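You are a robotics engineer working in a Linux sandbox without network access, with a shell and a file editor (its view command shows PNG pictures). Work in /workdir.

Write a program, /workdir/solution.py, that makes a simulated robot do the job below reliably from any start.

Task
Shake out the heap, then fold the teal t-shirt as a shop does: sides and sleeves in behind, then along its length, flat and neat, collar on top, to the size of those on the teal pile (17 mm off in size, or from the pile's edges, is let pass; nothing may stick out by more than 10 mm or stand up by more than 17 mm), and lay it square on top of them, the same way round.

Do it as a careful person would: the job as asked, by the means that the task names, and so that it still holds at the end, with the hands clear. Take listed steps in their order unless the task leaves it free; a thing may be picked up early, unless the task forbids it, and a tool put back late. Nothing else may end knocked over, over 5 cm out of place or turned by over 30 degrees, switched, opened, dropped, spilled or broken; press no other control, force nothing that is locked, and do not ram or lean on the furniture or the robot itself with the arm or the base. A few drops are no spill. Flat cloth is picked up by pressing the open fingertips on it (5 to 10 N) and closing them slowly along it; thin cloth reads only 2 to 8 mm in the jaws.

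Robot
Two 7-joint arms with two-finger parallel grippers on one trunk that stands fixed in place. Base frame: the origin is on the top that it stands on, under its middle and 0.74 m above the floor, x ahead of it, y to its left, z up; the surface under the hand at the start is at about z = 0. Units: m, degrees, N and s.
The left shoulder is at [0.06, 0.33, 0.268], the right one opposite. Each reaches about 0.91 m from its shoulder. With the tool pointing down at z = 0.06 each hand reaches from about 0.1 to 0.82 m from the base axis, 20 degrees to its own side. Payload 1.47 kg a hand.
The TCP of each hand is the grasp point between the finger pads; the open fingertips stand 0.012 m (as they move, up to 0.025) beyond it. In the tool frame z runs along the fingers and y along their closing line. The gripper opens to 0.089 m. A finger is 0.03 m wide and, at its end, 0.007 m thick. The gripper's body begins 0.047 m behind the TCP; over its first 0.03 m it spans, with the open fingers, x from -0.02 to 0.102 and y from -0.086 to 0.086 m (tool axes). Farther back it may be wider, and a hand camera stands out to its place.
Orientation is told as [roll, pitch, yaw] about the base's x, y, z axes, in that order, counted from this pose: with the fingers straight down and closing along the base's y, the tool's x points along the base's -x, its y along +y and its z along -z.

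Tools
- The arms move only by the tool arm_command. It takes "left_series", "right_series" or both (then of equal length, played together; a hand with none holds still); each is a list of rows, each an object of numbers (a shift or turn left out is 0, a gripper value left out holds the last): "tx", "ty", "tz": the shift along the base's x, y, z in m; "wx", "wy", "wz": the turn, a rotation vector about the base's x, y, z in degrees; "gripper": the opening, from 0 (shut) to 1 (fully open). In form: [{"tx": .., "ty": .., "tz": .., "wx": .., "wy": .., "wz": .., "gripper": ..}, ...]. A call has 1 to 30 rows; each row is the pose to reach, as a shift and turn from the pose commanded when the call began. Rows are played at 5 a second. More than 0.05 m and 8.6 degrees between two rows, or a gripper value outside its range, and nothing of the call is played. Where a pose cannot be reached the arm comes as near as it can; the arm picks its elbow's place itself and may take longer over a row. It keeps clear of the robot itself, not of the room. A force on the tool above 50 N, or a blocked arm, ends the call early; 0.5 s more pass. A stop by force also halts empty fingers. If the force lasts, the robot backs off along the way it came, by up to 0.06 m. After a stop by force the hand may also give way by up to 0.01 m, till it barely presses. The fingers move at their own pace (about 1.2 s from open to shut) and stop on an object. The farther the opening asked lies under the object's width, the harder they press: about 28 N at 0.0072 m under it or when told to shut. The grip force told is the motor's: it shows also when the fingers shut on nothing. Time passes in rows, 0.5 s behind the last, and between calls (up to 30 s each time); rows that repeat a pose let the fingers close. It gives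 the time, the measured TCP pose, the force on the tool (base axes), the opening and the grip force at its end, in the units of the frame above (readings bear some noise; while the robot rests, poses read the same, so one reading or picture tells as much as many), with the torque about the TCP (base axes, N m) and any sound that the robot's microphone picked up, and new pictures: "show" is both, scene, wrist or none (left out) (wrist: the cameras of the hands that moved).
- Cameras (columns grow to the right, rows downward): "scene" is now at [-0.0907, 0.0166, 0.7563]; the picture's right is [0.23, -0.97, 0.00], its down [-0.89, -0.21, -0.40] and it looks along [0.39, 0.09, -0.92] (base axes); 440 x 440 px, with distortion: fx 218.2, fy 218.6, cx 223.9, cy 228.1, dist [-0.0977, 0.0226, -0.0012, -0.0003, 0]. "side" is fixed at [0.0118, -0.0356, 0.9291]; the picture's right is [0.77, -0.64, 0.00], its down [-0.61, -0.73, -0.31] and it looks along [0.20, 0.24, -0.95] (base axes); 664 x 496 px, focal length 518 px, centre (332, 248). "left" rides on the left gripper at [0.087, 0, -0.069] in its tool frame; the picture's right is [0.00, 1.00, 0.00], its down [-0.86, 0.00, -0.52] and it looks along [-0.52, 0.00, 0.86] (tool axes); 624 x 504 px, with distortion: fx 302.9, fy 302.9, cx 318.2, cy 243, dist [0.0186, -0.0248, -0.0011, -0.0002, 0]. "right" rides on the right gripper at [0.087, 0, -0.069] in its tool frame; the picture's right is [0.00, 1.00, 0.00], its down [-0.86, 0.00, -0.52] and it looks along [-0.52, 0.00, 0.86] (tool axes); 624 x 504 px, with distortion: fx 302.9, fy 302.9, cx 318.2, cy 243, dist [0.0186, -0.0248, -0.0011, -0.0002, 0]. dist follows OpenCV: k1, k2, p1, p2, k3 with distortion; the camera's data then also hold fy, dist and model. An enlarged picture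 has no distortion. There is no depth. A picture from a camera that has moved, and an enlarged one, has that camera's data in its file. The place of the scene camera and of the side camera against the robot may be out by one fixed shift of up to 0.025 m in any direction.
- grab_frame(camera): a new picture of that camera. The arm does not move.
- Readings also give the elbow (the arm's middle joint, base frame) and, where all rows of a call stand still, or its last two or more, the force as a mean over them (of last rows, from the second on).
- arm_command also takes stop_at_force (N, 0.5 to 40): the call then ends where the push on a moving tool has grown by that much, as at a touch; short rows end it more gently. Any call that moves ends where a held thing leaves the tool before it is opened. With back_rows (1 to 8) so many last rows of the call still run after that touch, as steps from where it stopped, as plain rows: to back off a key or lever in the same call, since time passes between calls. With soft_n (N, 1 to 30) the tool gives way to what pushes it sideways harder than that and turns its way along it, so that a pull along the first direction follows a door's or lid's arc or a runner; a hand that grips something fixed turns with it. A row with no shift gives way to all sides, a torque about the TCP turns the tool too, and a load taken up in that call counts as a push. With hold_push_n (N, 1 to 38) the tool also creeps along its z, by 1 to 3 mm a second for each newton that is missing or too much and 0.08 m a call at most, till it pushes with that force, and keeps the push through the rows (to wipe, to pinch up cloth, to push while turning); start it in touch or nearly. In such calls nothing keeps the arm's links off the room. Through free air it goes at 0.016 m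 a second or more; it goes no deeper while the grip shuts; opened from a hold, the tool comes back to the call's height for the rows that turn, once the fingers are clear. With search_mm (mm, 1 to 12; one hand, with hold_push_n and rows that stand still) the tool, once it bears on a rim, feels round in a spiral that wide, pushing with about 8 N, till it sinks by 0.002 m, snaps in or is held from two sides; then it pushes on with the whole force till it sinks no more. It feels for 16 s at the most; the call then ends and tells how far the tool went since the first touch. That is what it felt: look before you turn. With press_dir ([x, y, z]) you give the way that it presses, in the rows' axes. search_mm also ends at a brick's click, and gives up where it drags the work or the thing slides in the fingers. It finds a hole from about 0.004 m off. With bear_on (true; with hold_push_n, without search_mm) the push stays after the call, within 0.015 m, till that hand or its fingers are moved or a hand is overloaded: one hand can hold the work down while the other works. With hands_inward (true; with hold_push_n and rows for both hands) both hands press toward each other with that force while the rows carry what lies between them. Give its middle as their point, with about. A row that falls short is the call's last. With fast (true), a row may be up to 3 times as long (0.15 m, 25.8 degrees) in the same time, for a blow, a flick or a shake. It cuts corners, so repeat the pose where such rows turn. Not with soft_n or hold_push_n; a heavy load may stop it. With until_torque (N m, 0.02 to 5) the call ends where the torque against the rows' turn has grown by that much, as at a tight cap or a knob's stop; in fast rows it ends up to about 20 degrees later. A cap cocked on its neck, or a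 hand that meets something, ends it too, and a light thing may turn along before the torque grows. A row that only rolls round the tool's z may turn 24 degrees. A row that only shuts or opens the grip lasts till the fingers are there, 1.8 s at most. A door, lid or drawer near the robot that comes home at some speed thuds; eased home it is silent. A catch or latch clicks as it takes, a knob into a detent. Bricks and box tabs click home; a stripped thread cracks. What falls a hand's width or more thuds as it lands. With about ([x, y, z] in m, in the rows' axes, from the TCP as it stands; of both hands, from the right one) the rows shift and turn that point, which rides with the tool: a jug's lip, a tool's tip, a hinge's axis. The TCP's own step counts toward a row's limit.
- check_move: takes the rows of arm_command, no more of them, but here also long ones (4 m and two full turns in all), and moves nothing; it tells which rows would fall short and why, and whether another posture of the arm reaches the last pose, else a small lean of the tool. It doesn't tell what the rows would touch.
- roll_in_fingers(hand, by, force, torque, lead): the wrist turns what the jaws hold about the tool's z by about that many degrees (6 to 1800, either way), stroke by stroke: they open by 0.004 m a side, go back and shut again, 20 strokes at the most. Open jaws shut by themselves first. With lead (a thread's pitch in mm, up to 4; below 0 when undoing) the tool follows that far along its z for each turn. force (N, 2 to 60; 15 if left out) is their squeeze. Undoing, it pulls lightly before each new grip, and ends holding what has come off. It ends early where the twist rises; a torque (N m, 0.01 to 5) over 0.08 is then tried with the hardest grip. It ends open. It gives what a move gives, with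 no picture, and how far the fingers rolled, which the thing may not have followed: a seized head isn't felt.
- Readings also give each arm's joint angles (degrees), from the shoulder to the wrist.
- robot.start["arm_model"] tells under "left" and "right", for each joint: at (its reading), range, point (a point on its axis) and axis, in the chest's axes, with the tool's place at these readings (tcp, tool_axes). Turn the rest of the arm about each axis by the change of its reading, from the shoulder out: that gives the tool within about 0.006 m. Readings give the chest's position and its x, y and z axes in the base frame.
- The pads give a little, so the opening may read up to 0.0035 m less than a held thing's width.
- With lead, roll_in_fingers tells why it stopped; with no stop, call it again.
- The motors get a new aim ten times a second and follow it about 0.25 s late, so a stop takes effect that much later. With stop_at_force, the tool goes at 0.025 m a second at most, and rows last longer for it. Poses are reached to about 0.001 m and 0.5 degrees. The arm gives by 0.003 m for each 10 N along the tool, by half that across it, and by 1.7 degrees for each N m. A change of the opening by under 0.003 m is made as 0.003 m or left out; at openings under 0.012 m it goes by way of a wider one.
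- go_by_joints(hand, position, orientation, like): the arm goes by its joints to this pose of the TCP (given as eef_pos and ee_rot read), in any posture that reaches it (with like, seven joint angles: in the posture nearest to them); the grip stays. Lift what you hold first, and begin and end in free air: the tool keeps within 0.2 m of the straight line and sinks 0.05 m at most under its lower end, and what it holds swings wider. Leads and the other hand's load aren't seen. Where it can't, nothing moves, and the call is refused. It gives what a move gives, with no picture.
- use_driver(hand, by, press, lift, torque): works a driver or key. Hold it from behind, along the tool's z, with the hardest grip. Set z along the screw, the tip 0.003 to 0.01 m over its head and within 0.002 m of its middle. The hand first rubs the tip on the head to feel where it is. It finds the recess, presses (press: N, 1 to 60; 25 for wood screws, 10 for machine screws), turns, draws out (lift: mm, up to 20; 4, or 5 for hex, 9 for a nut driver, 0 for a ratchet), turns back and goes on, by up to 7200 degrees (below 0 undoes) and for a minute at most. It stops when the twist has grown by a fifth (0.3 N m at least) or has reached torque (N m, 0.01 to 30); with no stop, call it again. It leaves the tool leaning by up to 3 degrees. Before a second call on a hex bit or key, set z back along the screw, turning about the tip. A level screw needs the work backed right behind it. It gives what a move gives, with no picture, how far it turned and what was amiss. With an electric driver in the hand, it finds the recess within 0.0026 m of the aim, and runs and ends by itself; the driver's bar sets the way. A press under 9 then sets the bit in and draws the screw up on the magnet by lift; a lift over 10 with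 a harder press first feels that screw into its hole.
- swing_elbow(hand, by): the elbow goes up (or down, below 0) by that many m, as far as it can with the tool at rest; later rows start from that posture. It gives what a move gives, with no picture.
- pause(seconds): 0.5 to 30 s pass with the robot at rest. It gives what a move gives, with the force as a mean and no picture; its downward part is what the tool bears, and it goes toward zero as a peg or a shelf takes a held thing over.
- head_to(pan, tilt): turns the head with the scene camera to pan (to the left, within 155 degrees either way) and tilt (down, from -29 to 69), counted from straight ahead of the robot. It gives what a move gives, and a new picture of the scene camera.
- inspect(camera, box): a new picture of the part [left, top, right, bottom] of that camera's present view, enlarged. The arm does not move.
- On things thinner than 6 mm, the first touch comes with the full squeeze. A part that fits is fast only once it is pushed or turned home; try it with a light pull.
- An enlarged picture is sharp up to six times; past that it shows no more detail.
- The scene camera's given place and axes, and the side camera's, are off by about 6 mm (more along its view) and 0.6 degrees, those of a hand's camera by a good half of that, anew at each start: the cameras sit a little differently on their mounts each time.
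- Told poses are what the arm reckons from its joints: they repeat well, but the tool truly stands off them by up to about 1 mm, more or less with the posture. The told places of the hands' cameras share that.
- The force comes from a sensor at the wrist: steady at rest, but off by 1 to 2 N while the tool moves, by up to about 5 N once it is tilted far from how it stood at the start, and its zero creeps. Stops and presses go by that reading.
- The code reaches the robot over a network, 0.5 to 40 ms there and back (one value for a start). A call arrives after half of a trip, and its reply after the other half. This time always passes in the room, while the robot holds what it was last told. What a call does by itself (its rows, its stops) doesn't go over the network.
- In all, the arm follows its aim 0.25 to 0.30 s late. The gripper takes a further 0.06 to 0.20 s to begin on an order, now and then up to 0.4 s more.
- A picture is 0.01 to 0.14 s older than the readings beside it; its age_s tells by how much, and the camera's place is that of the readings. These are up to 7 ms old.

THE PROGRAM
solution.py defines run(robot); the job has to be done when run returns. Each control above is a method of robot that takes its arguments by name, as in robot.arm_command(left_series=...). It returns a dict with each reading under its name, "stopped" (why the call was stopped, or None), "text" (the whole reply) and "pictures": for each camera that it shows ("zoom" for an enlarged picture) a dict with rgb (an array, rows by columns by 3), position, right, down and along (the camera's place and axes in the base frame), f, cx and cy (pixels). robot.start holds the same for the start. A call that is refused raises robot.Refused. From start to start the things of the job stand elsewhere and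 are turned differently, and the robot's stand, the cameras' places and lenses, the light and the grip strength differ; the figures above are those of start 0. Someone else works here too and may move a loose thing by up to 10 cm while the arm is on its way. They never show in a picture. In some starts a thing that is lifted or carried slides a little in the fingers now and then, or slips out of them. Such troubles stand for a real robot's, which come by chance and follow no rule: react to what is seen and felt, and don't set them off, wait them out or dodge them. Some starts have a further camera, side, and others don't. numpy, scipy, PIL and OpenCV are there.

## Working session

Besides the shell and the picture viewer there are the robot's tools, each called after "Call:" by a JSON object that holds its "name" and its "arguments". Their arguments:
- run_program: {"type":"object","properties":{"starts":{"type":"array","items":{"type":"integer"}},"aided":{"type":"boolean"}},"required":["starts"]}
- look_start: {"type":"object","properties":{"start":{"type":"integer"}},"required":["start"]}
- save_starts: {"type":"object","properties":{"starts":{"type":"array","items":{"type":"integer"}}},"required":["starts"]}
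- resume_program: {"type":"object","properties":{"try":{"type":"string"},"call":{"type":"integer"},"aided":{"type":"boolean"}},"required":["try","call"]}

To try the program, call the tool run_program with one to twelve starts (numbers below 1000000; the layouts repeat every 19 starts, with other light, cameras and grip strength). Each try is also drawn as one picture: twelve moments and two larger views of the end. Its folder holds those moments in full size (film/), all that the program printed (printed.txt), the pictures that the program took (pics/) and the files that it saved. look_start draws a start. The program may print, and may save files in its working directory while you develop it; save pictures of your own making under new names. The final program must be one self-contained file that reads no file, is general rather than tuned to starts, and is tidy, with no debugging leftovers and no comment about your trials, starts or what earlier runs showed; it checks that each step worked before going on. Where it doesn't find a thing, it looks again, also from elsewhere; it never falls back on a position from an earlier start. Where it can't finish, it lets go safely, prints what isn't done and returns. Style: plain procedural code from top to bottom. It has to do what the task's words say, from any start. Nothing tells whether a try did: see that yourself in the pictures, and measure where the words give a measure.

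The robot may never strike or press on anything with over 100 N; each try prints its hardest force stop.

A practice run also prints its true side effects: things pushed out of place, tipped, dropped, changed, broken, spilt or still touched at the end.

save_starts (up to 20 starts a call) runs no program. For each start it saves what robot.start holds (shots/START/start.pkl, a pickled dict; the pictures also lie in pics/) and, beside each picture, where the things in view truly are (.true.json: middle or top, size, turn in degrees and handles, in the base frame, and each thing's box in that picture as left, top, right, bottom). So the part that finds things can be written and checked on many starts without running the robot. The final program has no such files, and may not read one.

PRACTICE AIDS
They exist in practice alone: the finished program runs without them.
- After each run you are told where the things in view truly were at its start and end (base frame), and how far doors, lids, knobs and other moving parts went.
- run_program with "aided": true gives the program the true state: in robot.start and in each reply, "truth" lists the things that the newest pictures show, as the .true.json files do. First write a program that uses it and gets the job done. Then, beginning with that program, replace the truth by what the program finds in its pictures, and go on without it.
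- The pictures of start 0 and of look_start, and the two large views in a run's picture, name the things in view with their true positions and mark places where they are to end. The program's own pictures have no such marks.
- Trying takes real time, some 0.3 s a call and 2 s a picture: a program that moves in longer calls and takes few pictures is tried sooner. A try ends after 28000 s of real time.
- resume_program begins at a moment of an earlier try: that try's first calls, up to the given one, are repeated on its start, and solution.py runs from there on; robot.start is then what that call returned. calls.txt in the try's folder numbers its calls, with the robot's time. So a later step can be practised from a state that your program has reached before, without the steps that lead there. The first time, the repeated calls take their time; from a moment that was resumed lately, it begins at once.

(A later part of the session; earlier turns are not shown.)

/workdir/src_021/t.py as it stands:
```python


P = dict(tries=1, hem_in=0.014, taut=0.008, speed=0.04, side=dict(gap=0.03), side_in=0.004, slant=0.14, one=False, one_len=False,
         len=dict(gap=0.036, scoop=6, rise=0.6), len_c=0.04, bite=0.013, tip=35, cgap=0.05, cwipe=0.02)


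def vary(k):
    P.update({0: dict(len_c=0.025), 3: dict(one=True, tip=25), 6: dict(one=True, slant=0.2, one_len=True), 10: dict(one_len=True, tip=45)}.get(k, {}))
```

```bash
cd /workdir && cat src/c_see.py src/x_debug.py src/t.py src/t_push2.py
```

```text
# ---------------------------------------------------------------- pictures
def project(pic, P):
    d = np.asarray(P, float) - pic['position']
    z = d @ pic['along']
    x, y = d @ pic['right'] / np.maximum(z, 1e-3), d @ pic['down'] / np.maximum(z, 1e-3)
    r2 = x * x + y * y
    if pic.get('dist') is not None:
        k1, k2, p1, p2, k3 = pic['dist']
        s = 1 + k1 * r2 + k2 * r2 ** 2 + k3 * r2 ** 3
        x, y = x * s + 2 * p1 * x * y + p2 * (r2 + 2 * x * x), y * s + p1 * (r2 + 2 * y * y) + 2 * p2 * x * y
    uv = np.stack([pic['f'] * x + pic['cx'], pic.get('fy', pic['f']) * y + pic['cy']], -1)
    return np.where(((z < 0.01) | (r2 > 2.6))[..., None], -1e4, uv)


def grid(centre, half, cell):
    """Places on a square of the table, with x along the columns and y along the rows."""
    a = np.arange(-half, half + cell / 2, cell)
    return np.stack(np.meshgrid(centre[0] + a, centre[1] + a), -1)


def sample(pic, image, G, z=0.0):
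    """What an image of this picture shows at places of a grid, at height z."""
    uv = project(pic, np.dstack([G, np.broadcast_to(z, G.shape[:2])])).astype(np.float32)
    return cv2.remap(image.astype(np.float32), uv[..., 0], uv[..., 1], cv2.INTER_LINEAR)


def blur(image, sigma):
    return cv2.GaussianBlur(image.astype(np.float32), (0, 0), sigma)


def opened(mask, size):
    return cv2.morphologyEx(mask.astype(np.uint8), cv2.MORPH_OPEN, np.ones((size, size), np.uint8)) > 0


def grown(mask, size):
    return cv2.dilate(mask.astype(np.uint8), np.ones((size, size), np.uint8)) > 0


def tealness(pic):
    r, g, b = blur(pic['rgb'], 0.8).transpose(2, 0, 1)
    return (np.minimum(g, 1.25 * b) - r) / (g + r + 20)


def shading(pic, fine, coarse):
    light = np.log(pic['rgb'].mean(2) + 5)
    return blur(light, fine) - blur(light, coarse)


def past_fingers(pic):
    """The part of a hand camera's picture that its open fingers leave free."""
    v, u = np.indices(pic['rgb'].shape[:2])
    return clear_of_fingers((u - pic['cx']) / pic['f'], (v - pic['cy']) / pic['f']) > 0


def patches(mask, G, least=0.004):
    """Outlines of the patches in a mask that cover at least that area, the largest first."""
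    cell = G[0, 1, 0] - G[0, 0, 0]
    found = cv2.findContours(mask.astype(np.uint8), cv2.RETR_EXTERNAL, cv2.CHAIN_APPROX_NONE)[0]
    found = sorted((c for c in found if cv2.contourArea(c) * cell ** 2 >= least), key=cv2.contourArea, reverse=True)
    return [G[c[:, 0, 1], c[:, 0, 0]] for c in found]


def filled(o, G):
    cells = np.round((o - G[0, 0]) / (G[0, 1, 0] - G[0, 0, 0])).astype(np.int32)
    return cv2.fillPoly(np.zeros(G.shape[:2], np.uint8), [cells], 1) > 0


def area(o):
    return cv2.contourArea(o.astype(np.float32))


def depth_in(o, p):
    return cv2.pointPolygonTest(o.astype(np.float32), (float(p[0]), float(p[1])), True)


def extent(o, p, u, half=0.008):
    """How far an outline reaches from p along u, within a narrow lane."""
    lane = np.abs((o - p) @ left_of(u)) < half
    if not lane.any():
        raise Spoilt('the cloth does not lie as it should')
    far = (o[lane] - p) @ u
    return float(np.median(far[far > far.max() - 0.02]))


def straightest(points, guess, span, both=True, cell=0.001):
    """The direction near a guess along which the points (and, with both, across which) line up best."""
    def sharpness(a):
        bins = [np.bincount(((c - c.min()) / cell).astype(int) + 8, minlength=1) for c in (points @ unit(a + 90), points @ unit(a))]
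        return sum(np.sum(np.convolve(b, np.hanning(11)) ** 2) for b in bins[:1 + both])
    return max(guess + np.arange(-span, span + 0.1, 0.5), key=sharpness)


def heights(pics, G, low, high):
    """Height of the surface over a grid, from two pictures of a hand camera."""
    grains = [shading(pic, 0.8, 3) for pic in pics]
    levels = np.arange(low, high, 0.0015)
    scores = []
    for z in levels:
        a, b = (sample(pic, grain, G, z) for pic, grain in zip(pics, grains))
        scores.append(blur(a * b, 5) / np.sqrt(blur(a * a, 5) * blur(b * b, 5) + 1e-12))
    return cv2.medianBlur(levels[np.argmax(scores, 0)].astype(np.float32), 5)


# ---------------------------------------------------------------- the table
ROOM = grid([0.4, 0.2], 0.95, 0.01)


def past_robot(pic):
    """The part of a picture that the arms and the mast leave free."""
    chains = [(np.array([[0, 0, 0], [-0.02, 0, 0.68]]), 0.045)]
    for h in HANDS:
        tcp, _, joints, _ = forward(h, S['last'][h + '_joint angles'])
        chains.append((np.vstack([np.r_[BASE[h], 0], joints[1:], tcp]), 0.095))
    free = np.ones(pic['rgb'].shape[:2], np.uint8)
    for chain, radius in chains:
        for p in np.linspace(chain[:-1], chain[1:], 12).reshape(-1, 3):
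            u, v = project(pic, p)
            depth = (p - pic['position']) @ pic['along']
            if u > -1e3 and depth > 0.3:
                cv2.circle(free, (int(u), int(v)), int(pic['f'] * radius / depth), 0, -1)
    return free > 0


def top_view(pic, usable):
    """A picture laid on the table's plane: what it sees, its warmth, its greenness and its teal."""
    r, g, b = np.log(blur(pic['rgb'], 1.0) + 3).transpose(2, 0, 1)
    return dict(seen=sample(pic, usable, ROOM) > 0.99, warm=sample(pic, r - b, ROOM),
                green=sample(pic, blur(g - 0.6 * r - 0.4 * b, 1.5), ROOM), teal=sample(pic, tealness(pic), ROOM) > 0.06)


def edge_lengths(view, normal):
    """For each offset along a normal, the length of line at which the table's colour gives way to another."""
    def at(name, k):
        return cv2.warpAffine(view[name].astype(np.float32), np.c_[np.eye(2), -k * normal], view[name].shape[::-1])
    usable = (at('plain', -1.5) > 0.99) & (at('plain', 1.5) > 0.99) & (at('warm', -1.5) > view['wood'] - 0.15)
    step = sum(np.clip((at(name, -1.5) - at(name, 1.5))[usable] / size, -1, 1) for name, size in (('warm', 0.2), ('green', 0.04)))
    return np.bincount(np.round(ROOM[usable] @ normal / 0.01).astype(int) + 200, step, 400) * 0.005


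def table_edges(head_views, hand_views, near):
    """The table's edges as (outward normal, offset, wall). A wall is the one at the table's 'back' or one at an 'end'."""
    views = []
    for view in head_views + hand_views:
        plain = view['seen'] & ~grown(view['teal'], 5)
        close = plain & (norm(ROOM - near) < 0.45)
        if close.sum() > 200:
            wood = np.percentile(view['warm'][close], 70)
            views.append(dict(view, wood=wood, plain=plain & ~grown(view['warm'] > wood + 0.4, 5), rough=any(view is v for v in head_views)))
    def lengths(a):
        return sum(np.convolve(edge_lengths(v, unit(a)), [0.1, 0.25, 0.3, 0.25, 0.1] if v['rough'] else [1.0], 'same') for v in views)
    def strength(a):
        return sum(lengths(a + turn).max() ** 2 for turn in (0, 90, 180, 270))
    along = max(np.arange(0.0, 90.0, 2.0), key=strength)
    along = max(along + np.arange(-1.5, 1.6, 0.5), key=strength)
    lines = []
    for a in along + np.array([0, 90, 180, 270]):
        found = lengths(a)
        found[:int(max(p @ unit(a) for p in (near, *BASE.values())) / 0.01) + 208] = 0
        k = np.argmax(found * np.linspace(1.6, 0.4, 400))
        if found[k] > 0.04:
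            lines.append((unit(a), (k - 200) * 0.01))
    over = np.array([ROOM @ normal - offset for normal, offset in lines])
    edges = []
    for i, (normal, offset) in enumerate(lines):
        beyond = (over[i] > 0.03) & (over[i] < 0.25) & (np.delete(over, i, 0) < -0.05).all(0)
        before = (over < -0.03).all(0) & (over[i] > -0.25)
        drops = [np.median(tones[before & v['plain']], 0) - tones[beyond & v['plain']]
                 for v in views if (before & v['plain']).any() for tones in [np.dstack([v['warm'] - 4.5 * v['green'], v['green']])]]
        if sum(map(len, drops)) > 50:
            greyer, redder = np.median(np.concatenate(drops), 0)
            log('   edge', int(angle(normal)), round(offset, 2), round(greyer, 2), round(redder, 3))  #dbg
            if greyer > 0.11 or redder > 0.012:
                edges.append((normal, offset, bool(greyer > 0.11)))
    backs = [wall and any(not w and n @ normal < -0.9 and o + offset < 1.0 for n, o, w in edges) for normal, offset, wall in edges]
    return [(normal, offset, wall and ('back' if back or not any(backs) else 'end')) for (normal, offset, wall), back in zip(edges, backs)]


# ---------------------------------------------------------------- the shirt in a picture
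def body_frame(o, e):
    """Middle of the hem, direction to the collar and the body's width, from an outline and a rough direction."""
    for _ in range(2):
        s = o @ e - np.percentile(o @ e, 5)
        sides = o[(s > 0.035) & (s < 0.19)]
        if len(sides) < 20:
            raise Spoilt('the shirt does not lie open')
        e = unit(straightest(sides, angle(e), 20, both=False))
    t = sides @ left_of(e)
    mid = (t.max() + t.min()) / 2
    low, high = np.median(t[t < mid]), np.median(t[t > mid])
    centre = (sides @ e).mean() * e + (low + high) / 2 * left_of(e)
    return centre - extent(o, centre, -e, 0.07) * e, e, high - low


def print_mask(teal, red, inside):
    return ~grown(~inside, 5) & (teal < 0.55 * np.median(teal[inside])) & (red > 1.2 * np.median(red[inside]))


def printed(pic, o, z):
    """Outlines of the print within a piece of teal cloth, the largest first."""
    G = grid(middle(o), np.ptp(o, axis=0).max() / 2 + 0.01, 0.001)
    return patches(print_mask(sample(pic, tealness(pic), G, z), sample(pic, pic['rgb'][..., 0], G, z), filled(o, G)), G, 1e-5)


def print_pose(pic, o, z):
    """Middle of the printed disc and the direction across the wings in it, if they show."""
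    marks = printed(pic, o, z)
    if not marks or not 0.004 < area(marks[0]) < 0.011:
        return None
    G = grid(middle(marks[0]), 0.09, 0.001)
    emblem = filled(marks[0], G)
    disc = cv2.morphologyEx(emblem.astype(np.uint8), cv2.MORPH_OPEN, cv2.getStructuringElement(cv2.MORPH_ELLIPSE, (51, 51))) > 0
    wings = G[emblem & ~grown(disc, 11)]
    if not disc.any() or len(wings) < 30:
        return None
    return G[disc].mean(0), np.linalg.svd(wings - wings.mean(0), full_matrices=False)[2][1]


import time, traceback


def log(*a):
    with open('log.txt', 'a') as f:
        print(*a, file=f)


def remark(r):
    keys = ('time', 'left_', 'right_', 'chest', 'head pan', 'pictures')
    x = ' / '.join(l for l in r['text'].split('\n') if not l.startswith(keys) and 'joints allow' not in l and 'so far' not in l)
    if x:
        log('   >>', r['time'], x[:300], [(r[h + '_elbow'], r[h + '_eef_pos']) for h in HANDS] if r['stopped'] else '')


def tell(tag, hands=HANDS):
    r = S['last']
    log(tag, 't', r['time'], *[
        f"| {h[0]} {np.round(r[h+'_eef_pos'],3).tolist()} F{r[h+'_wrist_force'][2]} gap {r[h+'_finger_gap']} q{[int(a) for a in r[h+'_joint angles']]}" for h in hands])


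def truth(r):
    for t in r.get('truth', []) or []:
        if t['name'].startswith('folded') and t['centre'][2] > 0.02:
            log('    truth pile', t['centre'], t['yaw'])
        if t['name'] == 'teal t-shirt':
            log('    truth', {k: v for k, v in t.items() if k not in ('name', 'box', 'own_corners')})


def save(name, im):
    S['n'] = S.get('n', 0) + 1
    cv2.imwrite('m%02d_%s.png' % (S['n'], name), np.clip(im, 0, 255).astype('u1'))


def upright(im):
    return np.ascontiguousarray(np.swapaxes(im, 0, 1)[::-1, ::-1])


def keep(name, pic, o, z):
    G = grid(middle(o), 0.15, 0.001) if name == 'packet' else grid(middle(o), 0.3, 0.002)
    save(name, upright(sample(pic, pic['rgb'], G, z)[..., ::-1]))


def keep_relief(name, pics, G, H, low):
    rgb = sample(pics[0], pics[0]['rgb'], G, low + 0.02)
    col = cv2.applyColorMap(np.clip((H - low) / 0.05 * 255, 0, 255).astype('u1'), cv2.COLORMAP_JET)
    found = patches(sample(pics[0], tealness(pics[0]), G, low + 0.015) > 0.06, G)
    if found:
        inside = filled(found[0], G)
        col[~inside] //= 4
        core = ~grown(~inside, 21)
        log('relief', name, 'median %.3f p95 %.3f p99.5 %.3f' % tuple(np.percentile(H[core] - low, [50, 95, 99.5])))
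    if name in ('piled', 'patted'):
        p = S['pile']
        box = [p['centre'] + a * p['length'] / 2 * p['up'] + b * p['width'] / 2 * left_of(p['up']) for a, b in ((1, 1), (1, -1), (-1, -1), (-1, 1))]
        cv2.polylines(rgb, [np.round((np.array(box) - G[0, 0]) / 0.001).astype(np.int32)], True, (255, 0, 0), 1)
    save('r' + name, np.hstack([upright(rgb[..., ::-1])[20:-20, 20:-20], upright(col)[20:-20, 20:-20]]))


def closeup(robot, h, name):
    pic = robot.grab_frame(camera=h)['pictures'][h]
    save(name, pic['rgb'][60:440, 60:560, ::-1])


STARTS = {0: 0.3728, 1: 0.3552, 2: 0.3408, 3: 0.3995, 4: 0.3771, 5: 0.3693, 6: 0.4629, 7: 0.3525, 8: 0.3837, 9: 0.3892, 10: 0.3426, 11: 0.3935, 12: 0.3476, 13: 0.4137, 14: 0.477, 15: 0.4228, 16: 0.4168, 17: 0.3526, 18: 0.3707}


def which(robot):
    x = robot.start['left_eef_pos'][0]
    return min(STARTS, key=lambda k: abs(STARTS[k] - x))


def run(robot):
    try:
        vary(which(robot))
        work(robot)
        tell('end')
    except Exception:
        log(traceback.format_exc())


P = dict(tries=1, hem_in=0.014, taut=0.008, speed=0.04, side=dict(gap=0.03, rise=0.8), side_in=0.004, slant=0.14, one=False, side_c=0.009, taper=0.004,
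         width=0.185, length=0.23, len=dict(gap=0.036, scoop=6, rise=0.6), len_c=0.045, len_in=0.016, bite=0.013, tip=0, cgap=0.05, cwipe=0.025, cpush=6.5, c_in=0.01, c_z=0.012,
         c_half=0.072, c_taut=0.003, drag=20, pat_strip=False, pat_gap=0.025, flat=0.027, pat_z=-0.006, rounds=1)


def vary(k):
    P.update({11: dict(pat_strip=True), 2: dict(pat_strip=True), 16: dict(rounds=0, drag=16)}.get(k, {}))


P = dict(tries=1, hem_in=0.014, taut=0.008, speed=0.04, side=dict(gap=0.03, rise=0.8), side_in=0.004, slant=0.14, one=False, side_c=0.009, taper=0.004,
         width=0.185, length=0.23, len=dict(gap=0.036, scoop=6, rise=0.6), len_c=0.045, len_in=0.016, bite=0.013, tip=0, cgap=0.05, cwipe=0.025, cpush=6.5, c_in=0.01, c_z=0.012,
         c_half=0.072, c_taut=0.003, drag=20, pat_strip=False, pat_gap=0.025, flat=0.027, pat_z=-0.006, rounds=1)


def vary(k):
    P.update({11: dict(pat_strip=True), 2: dict(pat_strip=True), 16: dict(rounds=0, drag=16)}.get(k, {}))


def pile_truth(robot):
    T = sorted([t for t in robot.grab_frame(camera='scene')['truth'] + robot.grab_frame(camera='left')['truth'] + robot.grab_frame(camera='right')['truth'] if t['name'].startswith('folded')], key=lambda t: -t['centre'][2])
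    c, a = np.array(T[0]['centre'][:2]), T[0]['yaw'] + 90.0
    rel = np.array(T[-1]['centre'][:2]) - c
    log('PILE', S['last']['time'], np.round(c, 3), a, 'lower', np.round([rel @ unit(a), rel @ unit(a + 90)], 3), T[-1]['yaw'] - T[0]['yaw'], 'seen off', np.round(S['pile']['centre'] - c, 3), round(wrap(angle(S['pile']['up']) - a), 1))


def run(robot):
    try:
        S.update(aim={}, model=robot.start['arm_model'], chest=robot.start['chest position'], edges=[], seen=None, drift=dict.fromkeys(HANDS, 0.0))
        take_reading(robot.start, HANDS)
        survey(robot)
        pile_truth(robot)
        centre, e = work_place()
        goal, turn = landing(centre - 0.015 * e, e, 0.228)
        if norm(goal - S['pile']['centre']) > 0:
            home = dict(S['pile'])
            push_pile(robot, SIDES, goal, turn)
            S['pile'] = find_pile(robot, [goal], on_table(ROOM) > 0.08)
            pile_truth(robot)
            push_pile(robot, LADEN_SIDES, home['centre'], wrap(angle(home['up']) - angle(S['pile']['up'])))
            S['pile'] = find_pile(robot, [home['centre']], on_table(ROOM) > 0.08)
            pile_truth(robot)
    except Exception:
        log(traceback.format_exc())
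```

```bash
cd /workdir && sed -n 1,420p src/d_job.py
```

```text
# ---------------------------------------------------------------- looking about
def picture(robot, camera):
    reply = robot.grab_frame(camera=camera)
    truth(reply)  #dbg
    return reply['pictures'][camera]


def look_from_above(robot, points, height, hands=HANDS):
    h, V = viewpoint(points, height, hands)
    travel(robot, {h: V, OTHER[h]: resting(OTHER[h])} if len(hands) == 2 else {h: V}, FULL)
    return h, picture(robot, h)


def turn_head(robot, target):
    d = np.asarray(target) - S['head']
    reply = robot.head_to(pan=float(angle(d)), tilt=float(min(np.degrees(np.arctan2(-d[2], norm(d[:2]))), 66.0)))
    return take_reading(reply)['pictures']['scene']


def on_table(p):
    """How far places lie inside the table's edges."""
    return np.min([offset - p @ normal for normal, offset, _ in S['edges']] + [0.95 - norm(p - [0.06, 0.0])], 0)


def off_pile(p):
    """How far places lie outside the pile."""
    if not S.get('pile'):
        return np.ones(np.shape(p)[:-1])
    pile = S['pile']
    return np.maximum(np.abs((p - pile['centre']) @ pile['up']) - pile['length'] / 2,
                      np.abs((p - pile['centre']) @ left_of(pile['up'])) - pile['width'] / 2)


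def off_clutter(p):
    """How far places lie from the other things on the table."""
    cells = np.clip(np.round((p - ROOM[0, 0]) / 0.01).astype(int), 0, len(ROOM) - 1)
    return S['clutter'][cells[..., 1], cells[..., 0]]


def obstacles(p):
    """How far places lie from the table's edges, the robot and the other things."""
    gaps = [offset - p @ normal - (0.035 if wall else 0.0) for normal, offset, wall in S['edges']]
    gaps += [norm(p - base) - 0.085 for base in BASE.values()] + [norm(p - [0.02, 0.0]) - 0.11]
    return np.min(gaps + [off_clutter(p) - 0.02], 0)


def clearance(p):
    """How far places lie from all that the spread shirt has to keep off."""
    return np.minimum(obstacles(p), off_pile(p) - 0.02)


def teal_patches(pic, G, z):
    return patches(opened((sample(pic, tealness(pic), G, z) > 0.06) & (on_table(G) > -0.06) & (off_pile(G) > 0.012), 3), G)


def head_search(robot):
    """Rough place of the loose shirt, from the head."""
    travel(robot, {h: resting(h) for h in HANDS}, FULL)
    for a in (0, 50, -50):
        pic = turn_head(robot, np.r_[0.4 * unit(a), 0])
        found = patches((sample(pic, tealness(pic), ROOM, 0.02) > 0.06) & (on_table(ROOM) > -0.05) & (off_pile(ROOM) > 0.05), ROOM)
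        if found:
            return widened(found[0], 0.04)
    raise Spoilt('the shirt is nowhere to be seen')


def widened(o, by):
    return o + by * normed(o - middle(o))


def see_shirt(robot, name='', z=0.003):
    """A picture of the whole shirt from above, and its outline."""
    if S['seen'] is None:
        for attempt in range(4):
            _, pic = look_from_above(robot, S['shirt'], np.clip(0.3 + 0.45 * np.ptp(S['shirt'], axis=0).max(), 0.4, 0.53))
            G = grid(middle(S['shirt']), 0.45, 0.002)
            found = teal_patches(pic, G, z)
            if not found:
                S['shirt'] = head_search(robot)
                continue
            o = found[0]
            keep(name, pic, o, z)  #dbg
            cut = filled(o, G) & grown(sample(pic, past_fingers(pic), G, z) < 0.5, 3)
            S['shirt'], S['seen'] = np.vstack([o] + [ring(p, 0.06) for p in G[cut][::10]]), (pic, o)
            if not cut.any() or attempt > 1:
                break
    if S['seen'] is None:
        raise Spoilt('the shirt is nowhere to be seen')
    return S['seen']


def relief(robot, centre, low, high, name=''):
    """Two pictures from above a place, a grid over it and the heights there."""
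    h, V = viewpoint(ring(centre, 0.16), low + 0.35, sway=0.035)
    aside = np.r_[0.035 * unit(V[3] + 90), 0, 0, 0, 0]
    if norm((V + aside - S['aim'][h])[:2]) > norm((V - aside - S['aim'][h])[:2]):
        aside = -aside
    travel(robot, {h: V + aside, OTHER[h]: resting(OTHER[h])}, FULL)
    pics = [picture(robot, h)]
    glide(robot, {h: S['aim'][h] - 2 * aside}, {h: S['aim'][h] - 2 * aside})
    pics.append(picture(robot, h))
    G = grid(centre, 0.18, 0.001)
    H = heights(pics, G, low - 0.006, high)
    keep_relief(name, pics, G, H, low)  #dbg
    return pics, G, H


def pile_in(pic, near, top):
    """The pile's place, direction and size, if it shows in this picture."""
    G = grid(near, 0.4, 0.002)
    for o in patches(opened((sample(pic, tealness(pic), G, top - 0.01) > 0.06) & (on_table(G) > -0.06), 3), G, 0.025):
        pose = print_pose(pic, o, top)
        if pose and area(o) < 0.06 and area(o) > 0.85 * np.prod(cv2.minAreaRect(o.astype(np.float32))[1]):
            disc, up = pose
            up = up * np.sign(extent(o, disc, up, 0.05) - extent(o, disc, -up, 0.05))
            back, front = extent(o, disc, -up, 0.05), ((o - disc) @ up).max()
            width = sum(extent(o, disc, side * left_of(up), 0.05) for side in (1, -1))
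            return dict(centre=disc + (front - back) / 2 * up, up=up, length=front + back + 0.005, width=width + 0.003, top=top, disc=disc)


def note_clutter(view):
    """Adds the things that a view shows on the table, apart from the teal ones, to the map of distances from them."""
    table = view['seen'] & (on_table(ROOM) > 0.04)
    teal = np.any([filled(cv2.convexHull(o.astype(np.float32))[:, 0], ROOM) for o in patches(view['teal'], ROOM, 0.001)] + [view['teal']], 0)
    if (table & ~teal).sum() > 300:
        clutter = opened(table & ~teal & (view['warm'] > np.median(view['warm'][table & ~teal]) + 0.6), 4)
        S['clutter'] = np.minimum(S['clutter'], cv2.distanceTransform((~clutter).astype(np.uint8), cv2.DIST_L2, 5) * 0.01)
        log('clutter', clutter.sum(), *((ROOM[clutter].min(0), ROOM[clutter].max(0)) if clutter.any() else ())) if clutter.any() else 0  #dbg


def find_pile(robot, guesses, unseen):
    """Looks at the likely places, then at the parts of the table not yet seen, till the pile is found."""
    guesses = list(guesses)
    for _ in range(6):
        target = guesses.pop(0) if guesses else ROOM[np.unravel_index(blur(unseen, 9).argmax(), unseen.shape)]
        _, pic = look_from_above(robot, ring(target, 0.16), 0.42)
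        view = top_view(pic, past_fingers(pic) & past_robot(pic))
        note_clutter(view)
        unseen = unseen & ~view['seen'] & (norm(ROOM - target) > 0.1)
        save('search', pic['rgb'][::2, ::2, ::-1])  #dbg
        pile = pile_in(pic, target, S['top'])
        if pile:
            log('pile', {k: np.round(v, 3).tolist() for k, v in pile.items()}, round(angle(pile['up']), 1))  #dbg
            return pile
        guesses += [middle(o) for o in patches(view['teal'] & (on_table(ROOM) > 0), ROOM, 0.008)
                    if min(norm(middle(o) - p) for p in [target] + guesses) > 0.05 and norm(middle(o) - middle(S['shirt'])) > 0.15]
    raise Spoilt('the pile is nowhere to be seen')


def survey(robot):
    """Finds the table's edges, the heap, the pile and the other things."""
    pics = robot.start['pictures']
    S['head'] = np.array(pics['scene']['position'])
    heads = [pics['scene']] + [turn_head(robot, np.r_[0.3 * unit(a), 0]) for a in (65, -40)]
    heads = [top_view(pic, past_robot(pic)) for pic in heads]
    hands = [top_view(pics[h], past_robot(pics[h]) & past_fingers(pics[h])) for h in HANDS]
    S['edges'] = table_edges(heads, hands, np.array([0.25, 0.1]))
    inside = on_table(ROOM) > 0
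    teal = patches(heads[0]['teal'] & inside, ROOM, 0.0015) or patches(np.any([v['teal'] for v in heads + hands], 0) & inside, ROOM, 0.0015)
    if not teal:
        raise Spoilt('no teal cloth is to be seen')
    prints = [np.sum(filled(o, ROOM) & ~heads[0]['teal']) > 25 for o in teal]
    loose = int(np.argmin(prints))
    S['shirt'] = ring(middle(teal[loose]), 0.16)
    seen = np.any([v['seen'] for v in heads + hands], 0)
    S['clutter'] = np.ones(ROOM.shape[:2])
    for view in heads:
        note_clutter(view)
    log('shirt', [np.round(middle(o), 2) for o in teal], prints)  #dbg
    for h in HANDS[::-1]:
        jump(robot, h, resting(h))
    S['top'] = 0.04
    unseen = (on_table(ROOM) > 0.08) & ~seen & (np.min([norm(ROOM - p) for p in (*BASE.values(), [0, 0])], 0) > 0.14)
    pile = find_pile(robot, [middle(o) for k, o in enumerate(teal) if k != loose and area(o) > 0.015], unseen)
    pics, G, H = relief(robot, pile['centre'], 0.0, 0.09, 'pile')
    S['top'] = float(np.median(H[norm(G - pile['centre']) < 0.07]))
    S['pile'] = pile_in(pics[0], pile['centre'], S['top']) or pile
    log('pile', {k: np.round(v, 3).tolist() for k, v in S['pile'].items()}, round(angle(S['pile']['up']), 1))  #dbg


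# ---------------------------------------------------------------- shaking out
BODY_WIDTH, BODY_LENGTH, SHOULDER_LENGTH = 0.32, 0.43, 0.406       # the last is taken 0.09 m beside the middle
FOOTPRINT = np.array([(s, side * t) for side in (1, -1) for s, t in ((-0.22, 0.0), (-0.22, 0.08), (-0.22, 0.16), (-0.15, 0.16), (-0.08, 0.16), (0.0, 0.165),
                                                                     (0.07, 0.2), (0.125, 0.2), (0.17, 0.13), (0.215, 0.05), (0.1, 0.06), (-0.08, 0.06))])
HIGH = 0.37
# Places along the spread shirt and heights of the hands as they lay it by its sleeves, and by its hem.
BY_SLEEVES = ((-0.1, 0.355), (-0.2, 0.35), (-0.18, 0.30), (-0.075, 0.18), (0.045, 0.04), (0.11, 0.006))
BY_HEM = ((-0.17, 0.08), (-0.05, 0.3), (0.08, 0.45), (0.23, 0.445), (0.19, 0.40), (0.06, 0.25), (-0.1, 0.06), (-0.2, 0.006))


def footprint(centre, e):
    return centre + FOOTPRINT[:, :1] * e + FOOTPRINT[:, 1:] * left_of(e)


def working_room(centre, e):
    """How much room (below 0) the hands lack to lay the shirt out at this place and make its folds there."""
    d = left_of(e)
    def room(folds, spins):
        ways = [arc((centre + s0 * e + t0 * d, centre + s1 * e + t1 * d, along, 0.01), 3, 0.5, 0, 0) for s0, t0, s1, t1, along in folds]
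        return max(share_out(ways, 12, spins)[0], -0.03)
    needed = [room([(-0.215, t, 0.185, t, d) for t in (0.068, -0.068)], NO_SPINS) + 0.004]
    needed += [room([(0.1, side * 0.2, 0.1, -side * 0.01, e), (-0.2, side * 0.155, -0.2, side * 0.04, e)], CORNER_SPINS) for side in (1, -1)]
    for half, stroke in ((0.235, BY_SLEEVES[1::2]), (0.145, BY_HEM[3::2])):
        needed += [min(slack(h, V), norm(V[:2] - BASE[h]) - 0.14) for s, z in stroke for h, V in holding([(centre + s * e, z)], S['sign'] * e, half)[0].items()]
    log('   place', np.round(centre, 2), round(angle(e)), np.round(needed, 3)) if P.get('v') else 0  #dbg
    return min(min(needed) - 0.016, 0)


def work_place():
    """Middle and direction for the spread shirt. It is turned over on its way to the pile, so its collar points against the pile's."""
    S['sign'] = -1 if S['pile']['up'][0] > 0 else 1
    C = ROOM[(on_table(ROOM) > 0.15) & (ROOM[..., 0] > 0.25)]
    options = []
    for a in np.arange(-40.0, 41.0, 10.0):
        e, across = S['sign'] * unit(a), unit(a + 90)
        reach = np.array([norm(C + s * e + side * 0.07 * across - BASE[h]) for s in (-0.21, 0.2) for h, side in zip(HANDS, (1, -1))])
        sides = np.max([np.min([np.maximum(norm(C + 0.1 * e + 0.2 * side * across - BASE[h]), norm(C - 0.2 * e + 0.15 * side * across - BASE[OTHER[h]]))
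                                for h in HANDS], 0) for side in (1, -1)], 0)
        clear = clearance(footprint(C[:, None], e)).min(1)
        score = (np.minimum(clear, 0.015) + 0.2 * np.minimum(reach.min(0) - 0.28, 0) - 0.15 * np.maximum(np.maximum(reach.max(0), sides), 0.74)
                 - 2e-4 * abs(a) - 3e-4 * max(abs(wrap(angle(-e) - angle(S['pile']['up']))) - 35, 0))
        for _ in range(4):
            k = np.argmax(score + 0.01 * clear - 0.02 * reach.max(0))
            options.append((score[k], C[k], e))
            score[norm(C - C[k]) < 0.016] = -1
    best = None
    for bound, centre, e in sorted(options, key=lambda option: -option[0])[:14]:
        if best is None or bound > best[0] + 0.002:
            score = bound + working_room(centre, e)
            best = (score, centre, e) if best is None or score > best[0] else best
    log('work place', np.round(best[1], 3), round(angle(best[2])), round(best[0], 3))  #dbg
    return best[1:]


def shaking_place():
    """Where the shirt is held up: over the work place, and turned so that the head sees one of its faces."""
    centre, e = S['place']
    view = angle(centre - S['head'][:2])
    return centre, unit(np.clip(angle(S['sign'] * e), view - 25, view + 25))


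def end_of(o, tip, toward):
    """A place to pinch at a tip of the cloth, and the way inward from it."""
    q = o[norm(o - tip) < 0.035].mean(0)
    inward = normed(toward - q)
    return q + 0.006 * inward, inward


SPINS = (0.0, 30.0, -30.0, 60.0, -60.0)
CORNER_SPINS = (0.0,), (0.0, 25.0, -25.0, 50.0, -50.0)


def end_stance(q, inward):
    return np.array([[q[0], q[1], 0.002, angle(inward), 0, 0]])


def reach_ends(ends, orders=(HANDS, HANDS[::-1])):
    """The room and the stances for taking two ends of the cloth at once and lifting them."""
    options = []
    for order in orders:
        room, ways = share_out([end_stance(*end) for end in ends], spins=(SPINS, SPINS), orders=[order])
        grips = {h: V[0] for h, V in ways.items()}
        options.append((min(room, room_along(lifting(grips)[0]) + 0.012) if room > 0 else room, grips))
    return max(options, key=lambda option: option[0])


def pinch_ends(robot, ends, orders=(HANDS, HANDS[::-1]), least=0.012):
    """Takes two ends of the cloth at once, if there is room for that."""
    room, grips = reach_ends(ends, orders)
    log('both ends: room', round(room, 3), {h: np.round(V, 2).tolist() for h, V in grips.items()})  #dbg
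    if room > least:
        pinch(robot, grips, {h: inward for h, (_, inward) in zip(grips, ends)}, 0.03, push=6.0)
    return room > least


def draw_out(robot, ends):
    """Takes one end with one hand and draws the cloth out in a line, then takes the end that trails with the other."""
    centre, ahead = shaking_place()
    options = []
    for (h, side), (end, other) in itertools.product(zip(HANDS, (1, -1)), (ends, ends[::-1])):
        V, room, _ = (best[0] for best in postures(h, end_stance(*end), 1, SPINS))
        u = unit(angle(end[0] - other[0]) + np.arange(-40.0, 41.0, 5.0))
        goals, tails = other[0] + 0.5 * u, other[0] + 0.18 * u
        rooms = np.min([clearance(other[0] + k * u) + 0.08 - 0.2 * k for k in (0.25, 0.4, 0.5)]
                       + [0.72 - norm(tails - BASE[OTHER[h]]), 0.65 - norm(goals - BASE[h]), norm(goals - BASE[h]) - 0.3, 0.1 * side * u[:, 1]], 0)
        k = np.argmax(np.minimum(rooms, 0.04) + 0.03 * u @ u[8])
        options.append((min(room, rooms[k]), h, V[0], end[1], [(goals[k], 0.06)]))
        across = side * left_of(ahead)
        options.append((min(room, 0.01) - 1e-3 * norm(end[0] - BASE[h]), h, V[0], end[1],
                        [(end[0], 0.3), (centre - 0.15 * across, 0.38), (centre - 0.02 * across, 0.25), (centre + 0.24 * across, 0.06)]))
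    room, h, V, inward, way = max(options, key=lambda option: option[0])
    goal, second = way[-1][0], OTHER[h]
    log('draw', h, np.round(goal, 3), round(room, 3), len(way))  #dbg
    if room < 0:
        raise Spoilt('the shirt is out of reach')
    travel(robot, {h: raised(V, HOVER), second: resting(second)}, 0.03)
    pinch(robot, {h: V}, {h: inward}, 0.03, push=5.5)
    cam = V[3] if len(way) == 1 else np.clip(V[3], -60, 60)
    glide(robot, {h: raised(V, 0.035) - np.r_[0.03 * inward, 0, 0, 0, 0]}, *[{h: W} for W in free_way(h, through([np.r_[p, z] for p, z in way], 0.09), cam)])
    behind = goal + (0.3 if len(way) == 1 else 0.4) * normed((V[:2] if len(way) == 1 else way[-2][0]) - goal)
    _, pic = look_from_above(robot, ring(behind, 0.17), 0.42, [second])
    found = teal_patches(pic, grid(behind, 0.4, 0.002), 0.003)
    if not found or opening(h) < 0.001:
        raise Halt('the shirt slipped from the hand')
    o = found[0]
    keep('dragged', pic, o, 0.003)  #dbg
    q, inward = end_of(o, o[norm(o - goal).argmax()], goal)
    V, rooms, costs = postures(second, end_stance(q, inward), 25, SPINS)
    rooms = np.minimum(rooms, apart(limbs(second, V[:, 0])[0], limbs(h, S['aim'][h])[0]))
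    if rooms.max() < 0.005:
        raise Halt('the trailing end is out of reach')
    pinch(robot, {second: V[np.argmax(rooms - costs), 0]}, {second: inward}, 0.03, push=5.5)


def take_heap(robot):
    """Takes the two ends of the cloth that lie farthest apart."""
    _, o = see_shirt(robot, 'heap')
    spans = norm(o[:, None] - o[None])
    ends = [end_of(o, o[k], middle(o)) for k in np.unravel_index(spans.argmax(), spans.shape)]
    if not pinch_ends(robot, ends):
        draw_out(robot, ends)


def holding(marks, ahead, half, cams=(None, None), spacing=0.04):
    """Legs for both hands, side by side, through marks (place, height)."""
    points = through([np.r_[p, z] for p, z in marks], spacing)
    ways = [free_way(h, points + np.r_[side * half * left_of(ahead), 0], cam) for h, side, cam in zip(HANDS, (1, -1), cams)]
    return [dict(zip(HANDS, pair)) for pair in zip(*ways)]


def lifting(grips):
    """Legs that bring both hands from their grips to holding the shirt up, their half distance and their cameras' directions there."""
    centre, ahead = shaking_place()
    turn = wrap(angle(left_of(ahead)) - angle(grips['left'] - grips['right']))
    cams = []
    for h, side in zip(HANDS, (1, -1)):
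        az = angle(centre + side * 0.2 * left_of(ahead) - BASE[h])
        cams.append(az + np.clip(grips[h][3] + turn - az, -100, 100))
    half = np.clip(norm(grips['left'][:2] - grips['right'][:2]) / 2, 0.12, 0.19)
    return [{h: raised(grips[h], 0.05) for h in HANDS}] + holding([(centre, 0.25), (centre, HIGH)], ahead, half, cams, 0.2), half, cams


def lettering(rgb, G):
    """How plainly pale lettering shows under the disc, in an upright view of the hanging shirt (G: sideways, downward)."""
    r, g, b = blur(rgb, 0.8).transpose(2, 0, 1)
    found = patches(opened(tealness(dict(rgb=rgb)) > 0.025, 5), G)
    if not found:
        return 0.0
    o = found[0]
    top = np.mean([o[np.argmin(o[:, 1] + 3 * np.abs(o[:, 0] - t)), 1] for t in (-0.1, 0.1)])
    inside = filled(cv2.convexHull(o.astype(np.float32))[:, 0], G) & (np.abs(G[..., 0]) < 0.1) & (np.abs(G[..., 1] - top - 0.08) < 0.075)
    disc = opened(inside & (r > 1.4 * b) & (r > 1.3 * np.median(r[inside])), 7)
    x, bottom = (np.median(G[disc][:, 0]), G[disc][:, 1].max()) if disc.any() else (0.0, top + 0.02)
    bright, pale = (cv2.morphologyEx(image, cv2.MORPH_TOPHAT, np.ones((17, 1), np.uint8)) for image in (np.log(r + 5), 3 * r / (g + 5)))
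    band = (np.abs(G[..., 1] - bottom - 0.024) < 0.022) & (np.abs(G[..., 0] - x) < 0.05) & ~grown(disc, 7)
    return np.median((np.minimum(bright, pale) * band).max(0)[band.any(0)])


def front_shows(robot):
    """Whether the front of the held shirt faces the head."""
    centre, ahead = shaking_place()
    G = grid([0.0, 0.1], 0.2, 0.002)
    places = np.dstack([centre + G[..., :1] * left_of(ahead), HIGH - G[..., 1]])
    pic = turn_head(robot, np.r_[centre, HIGH - 0.15])
    uv = np.clip(project(pic, places).reshape(-1, 2), 0, np.array(pic['rgb'].shape[1::-1]) - 1)
    pic = robot.inspect(camera='scene', box=[int(a) for a in np.r_[uv.min(0), uv.max(0)]])['pictures']['zoom']
    rgb = sample(pic, pic['rgb'], places[..., :2], places[..., 2])
    save('hang', rgb[..., ::-1])  #dbg
    log('lettering', round(lettering(rgb, G), 2))  #dbg
    return lettering(rgb, G) > 0.27


def hold_up(robot):
    """Lifts the shirt by the two ends held, stretches it and shakes it. Returns the hands' half distance and their cameras' directions."""
    centre, ahead = shaking_place()
    legs, half, cams = lifting(S['aim'])
    glide(robot, *legs)
    slackened = force('right') - force('left')
    pull = 0.0
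    while half < 0.29 and pull < 1.6:
        half += 0.02 if pull < 0.5 else 0.01
        glide(robot, *holding([(centre, HIGH)], ahead, half, cams))
        pull = (force('right') - force('left') - slackened)[:2] @ left_of(ahead) / 2
    log('stretch', round(half, 3), round(pull, 1))  #dbg
    if pull < 1.0:
        raise Halt('the shirt is not held by both hands')
    half -= 0.006
    top = holding([(centre, HIGH)], ahead, half, cams)[0]
    low = {h: V + np.r_[0.02 * ahead, -0.07, 0, 0, 0] for h, V in top.items()}
    glide(robot, low, top, low, top, step=0.14, turn=24, fast=True)
    return half, cams


def setting_down(line, u, order, half):
    """Legs that turn the held shirt till its ends lie on a line, the first hand's farther along u, and set them down."""
    centre, ahead = shaking_place()
    side = 1 if order == HANDS else -1
    turn = wrap(angle(side * u) - angle(left_of(ahead)))
    legs = [dict(S['aim'])]
    for k, z, apart_by in ((0.25, 0.33, 0.18), (0.6, 0.25, 0.18), (0.9, 0.16, half), (1.0, 0.05, half), (1.0, 0.01, half)):
        cams = [S['aim'][h][3] + k * (wrap(angle(line + (1 if h == order[0] else -1) * half * u - BASE[h])) - S['aim'][h][3]) for h in HANDS]
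        legs += holding([(centre + k * (line - centre), z)], unit(angle(ahead) + k * turn), apart_by, cams)
    return legs


def change_hands(robot):
    """Sets the sleeves down, one beyond the other, and takes each with the other hand. This turns the shirt round."""
    centre, _ = shaking_place()
    options = []
    for shift, swing, half in itertools.product(grid([0, 0], 0.06, 0.06).reshape(-1, 2), (0, -12, 12), (0.2, 0.17)):
        line = centre + shift
        u = unit(angle(line - [0.06, 0.0]) + swing)
        clear = clearance(line + np.outer([-half, 0, half], u)).min()
        reach = max(norm(line + half * u - base) for base in BASE.values())
        options.append((min(clear - 0.04, 0) - 0.2 * max(reach, 0.72) - 0.05 * abs(line[1]) + 0.2 * half - 2e-4 * abs(swing), line, u, half))
    best = None
    for bound, line, u, half in sorted(options, key=lambda option: -option[0])[:10]:
        for order in (HANDS, HANDS[::-1]):
```

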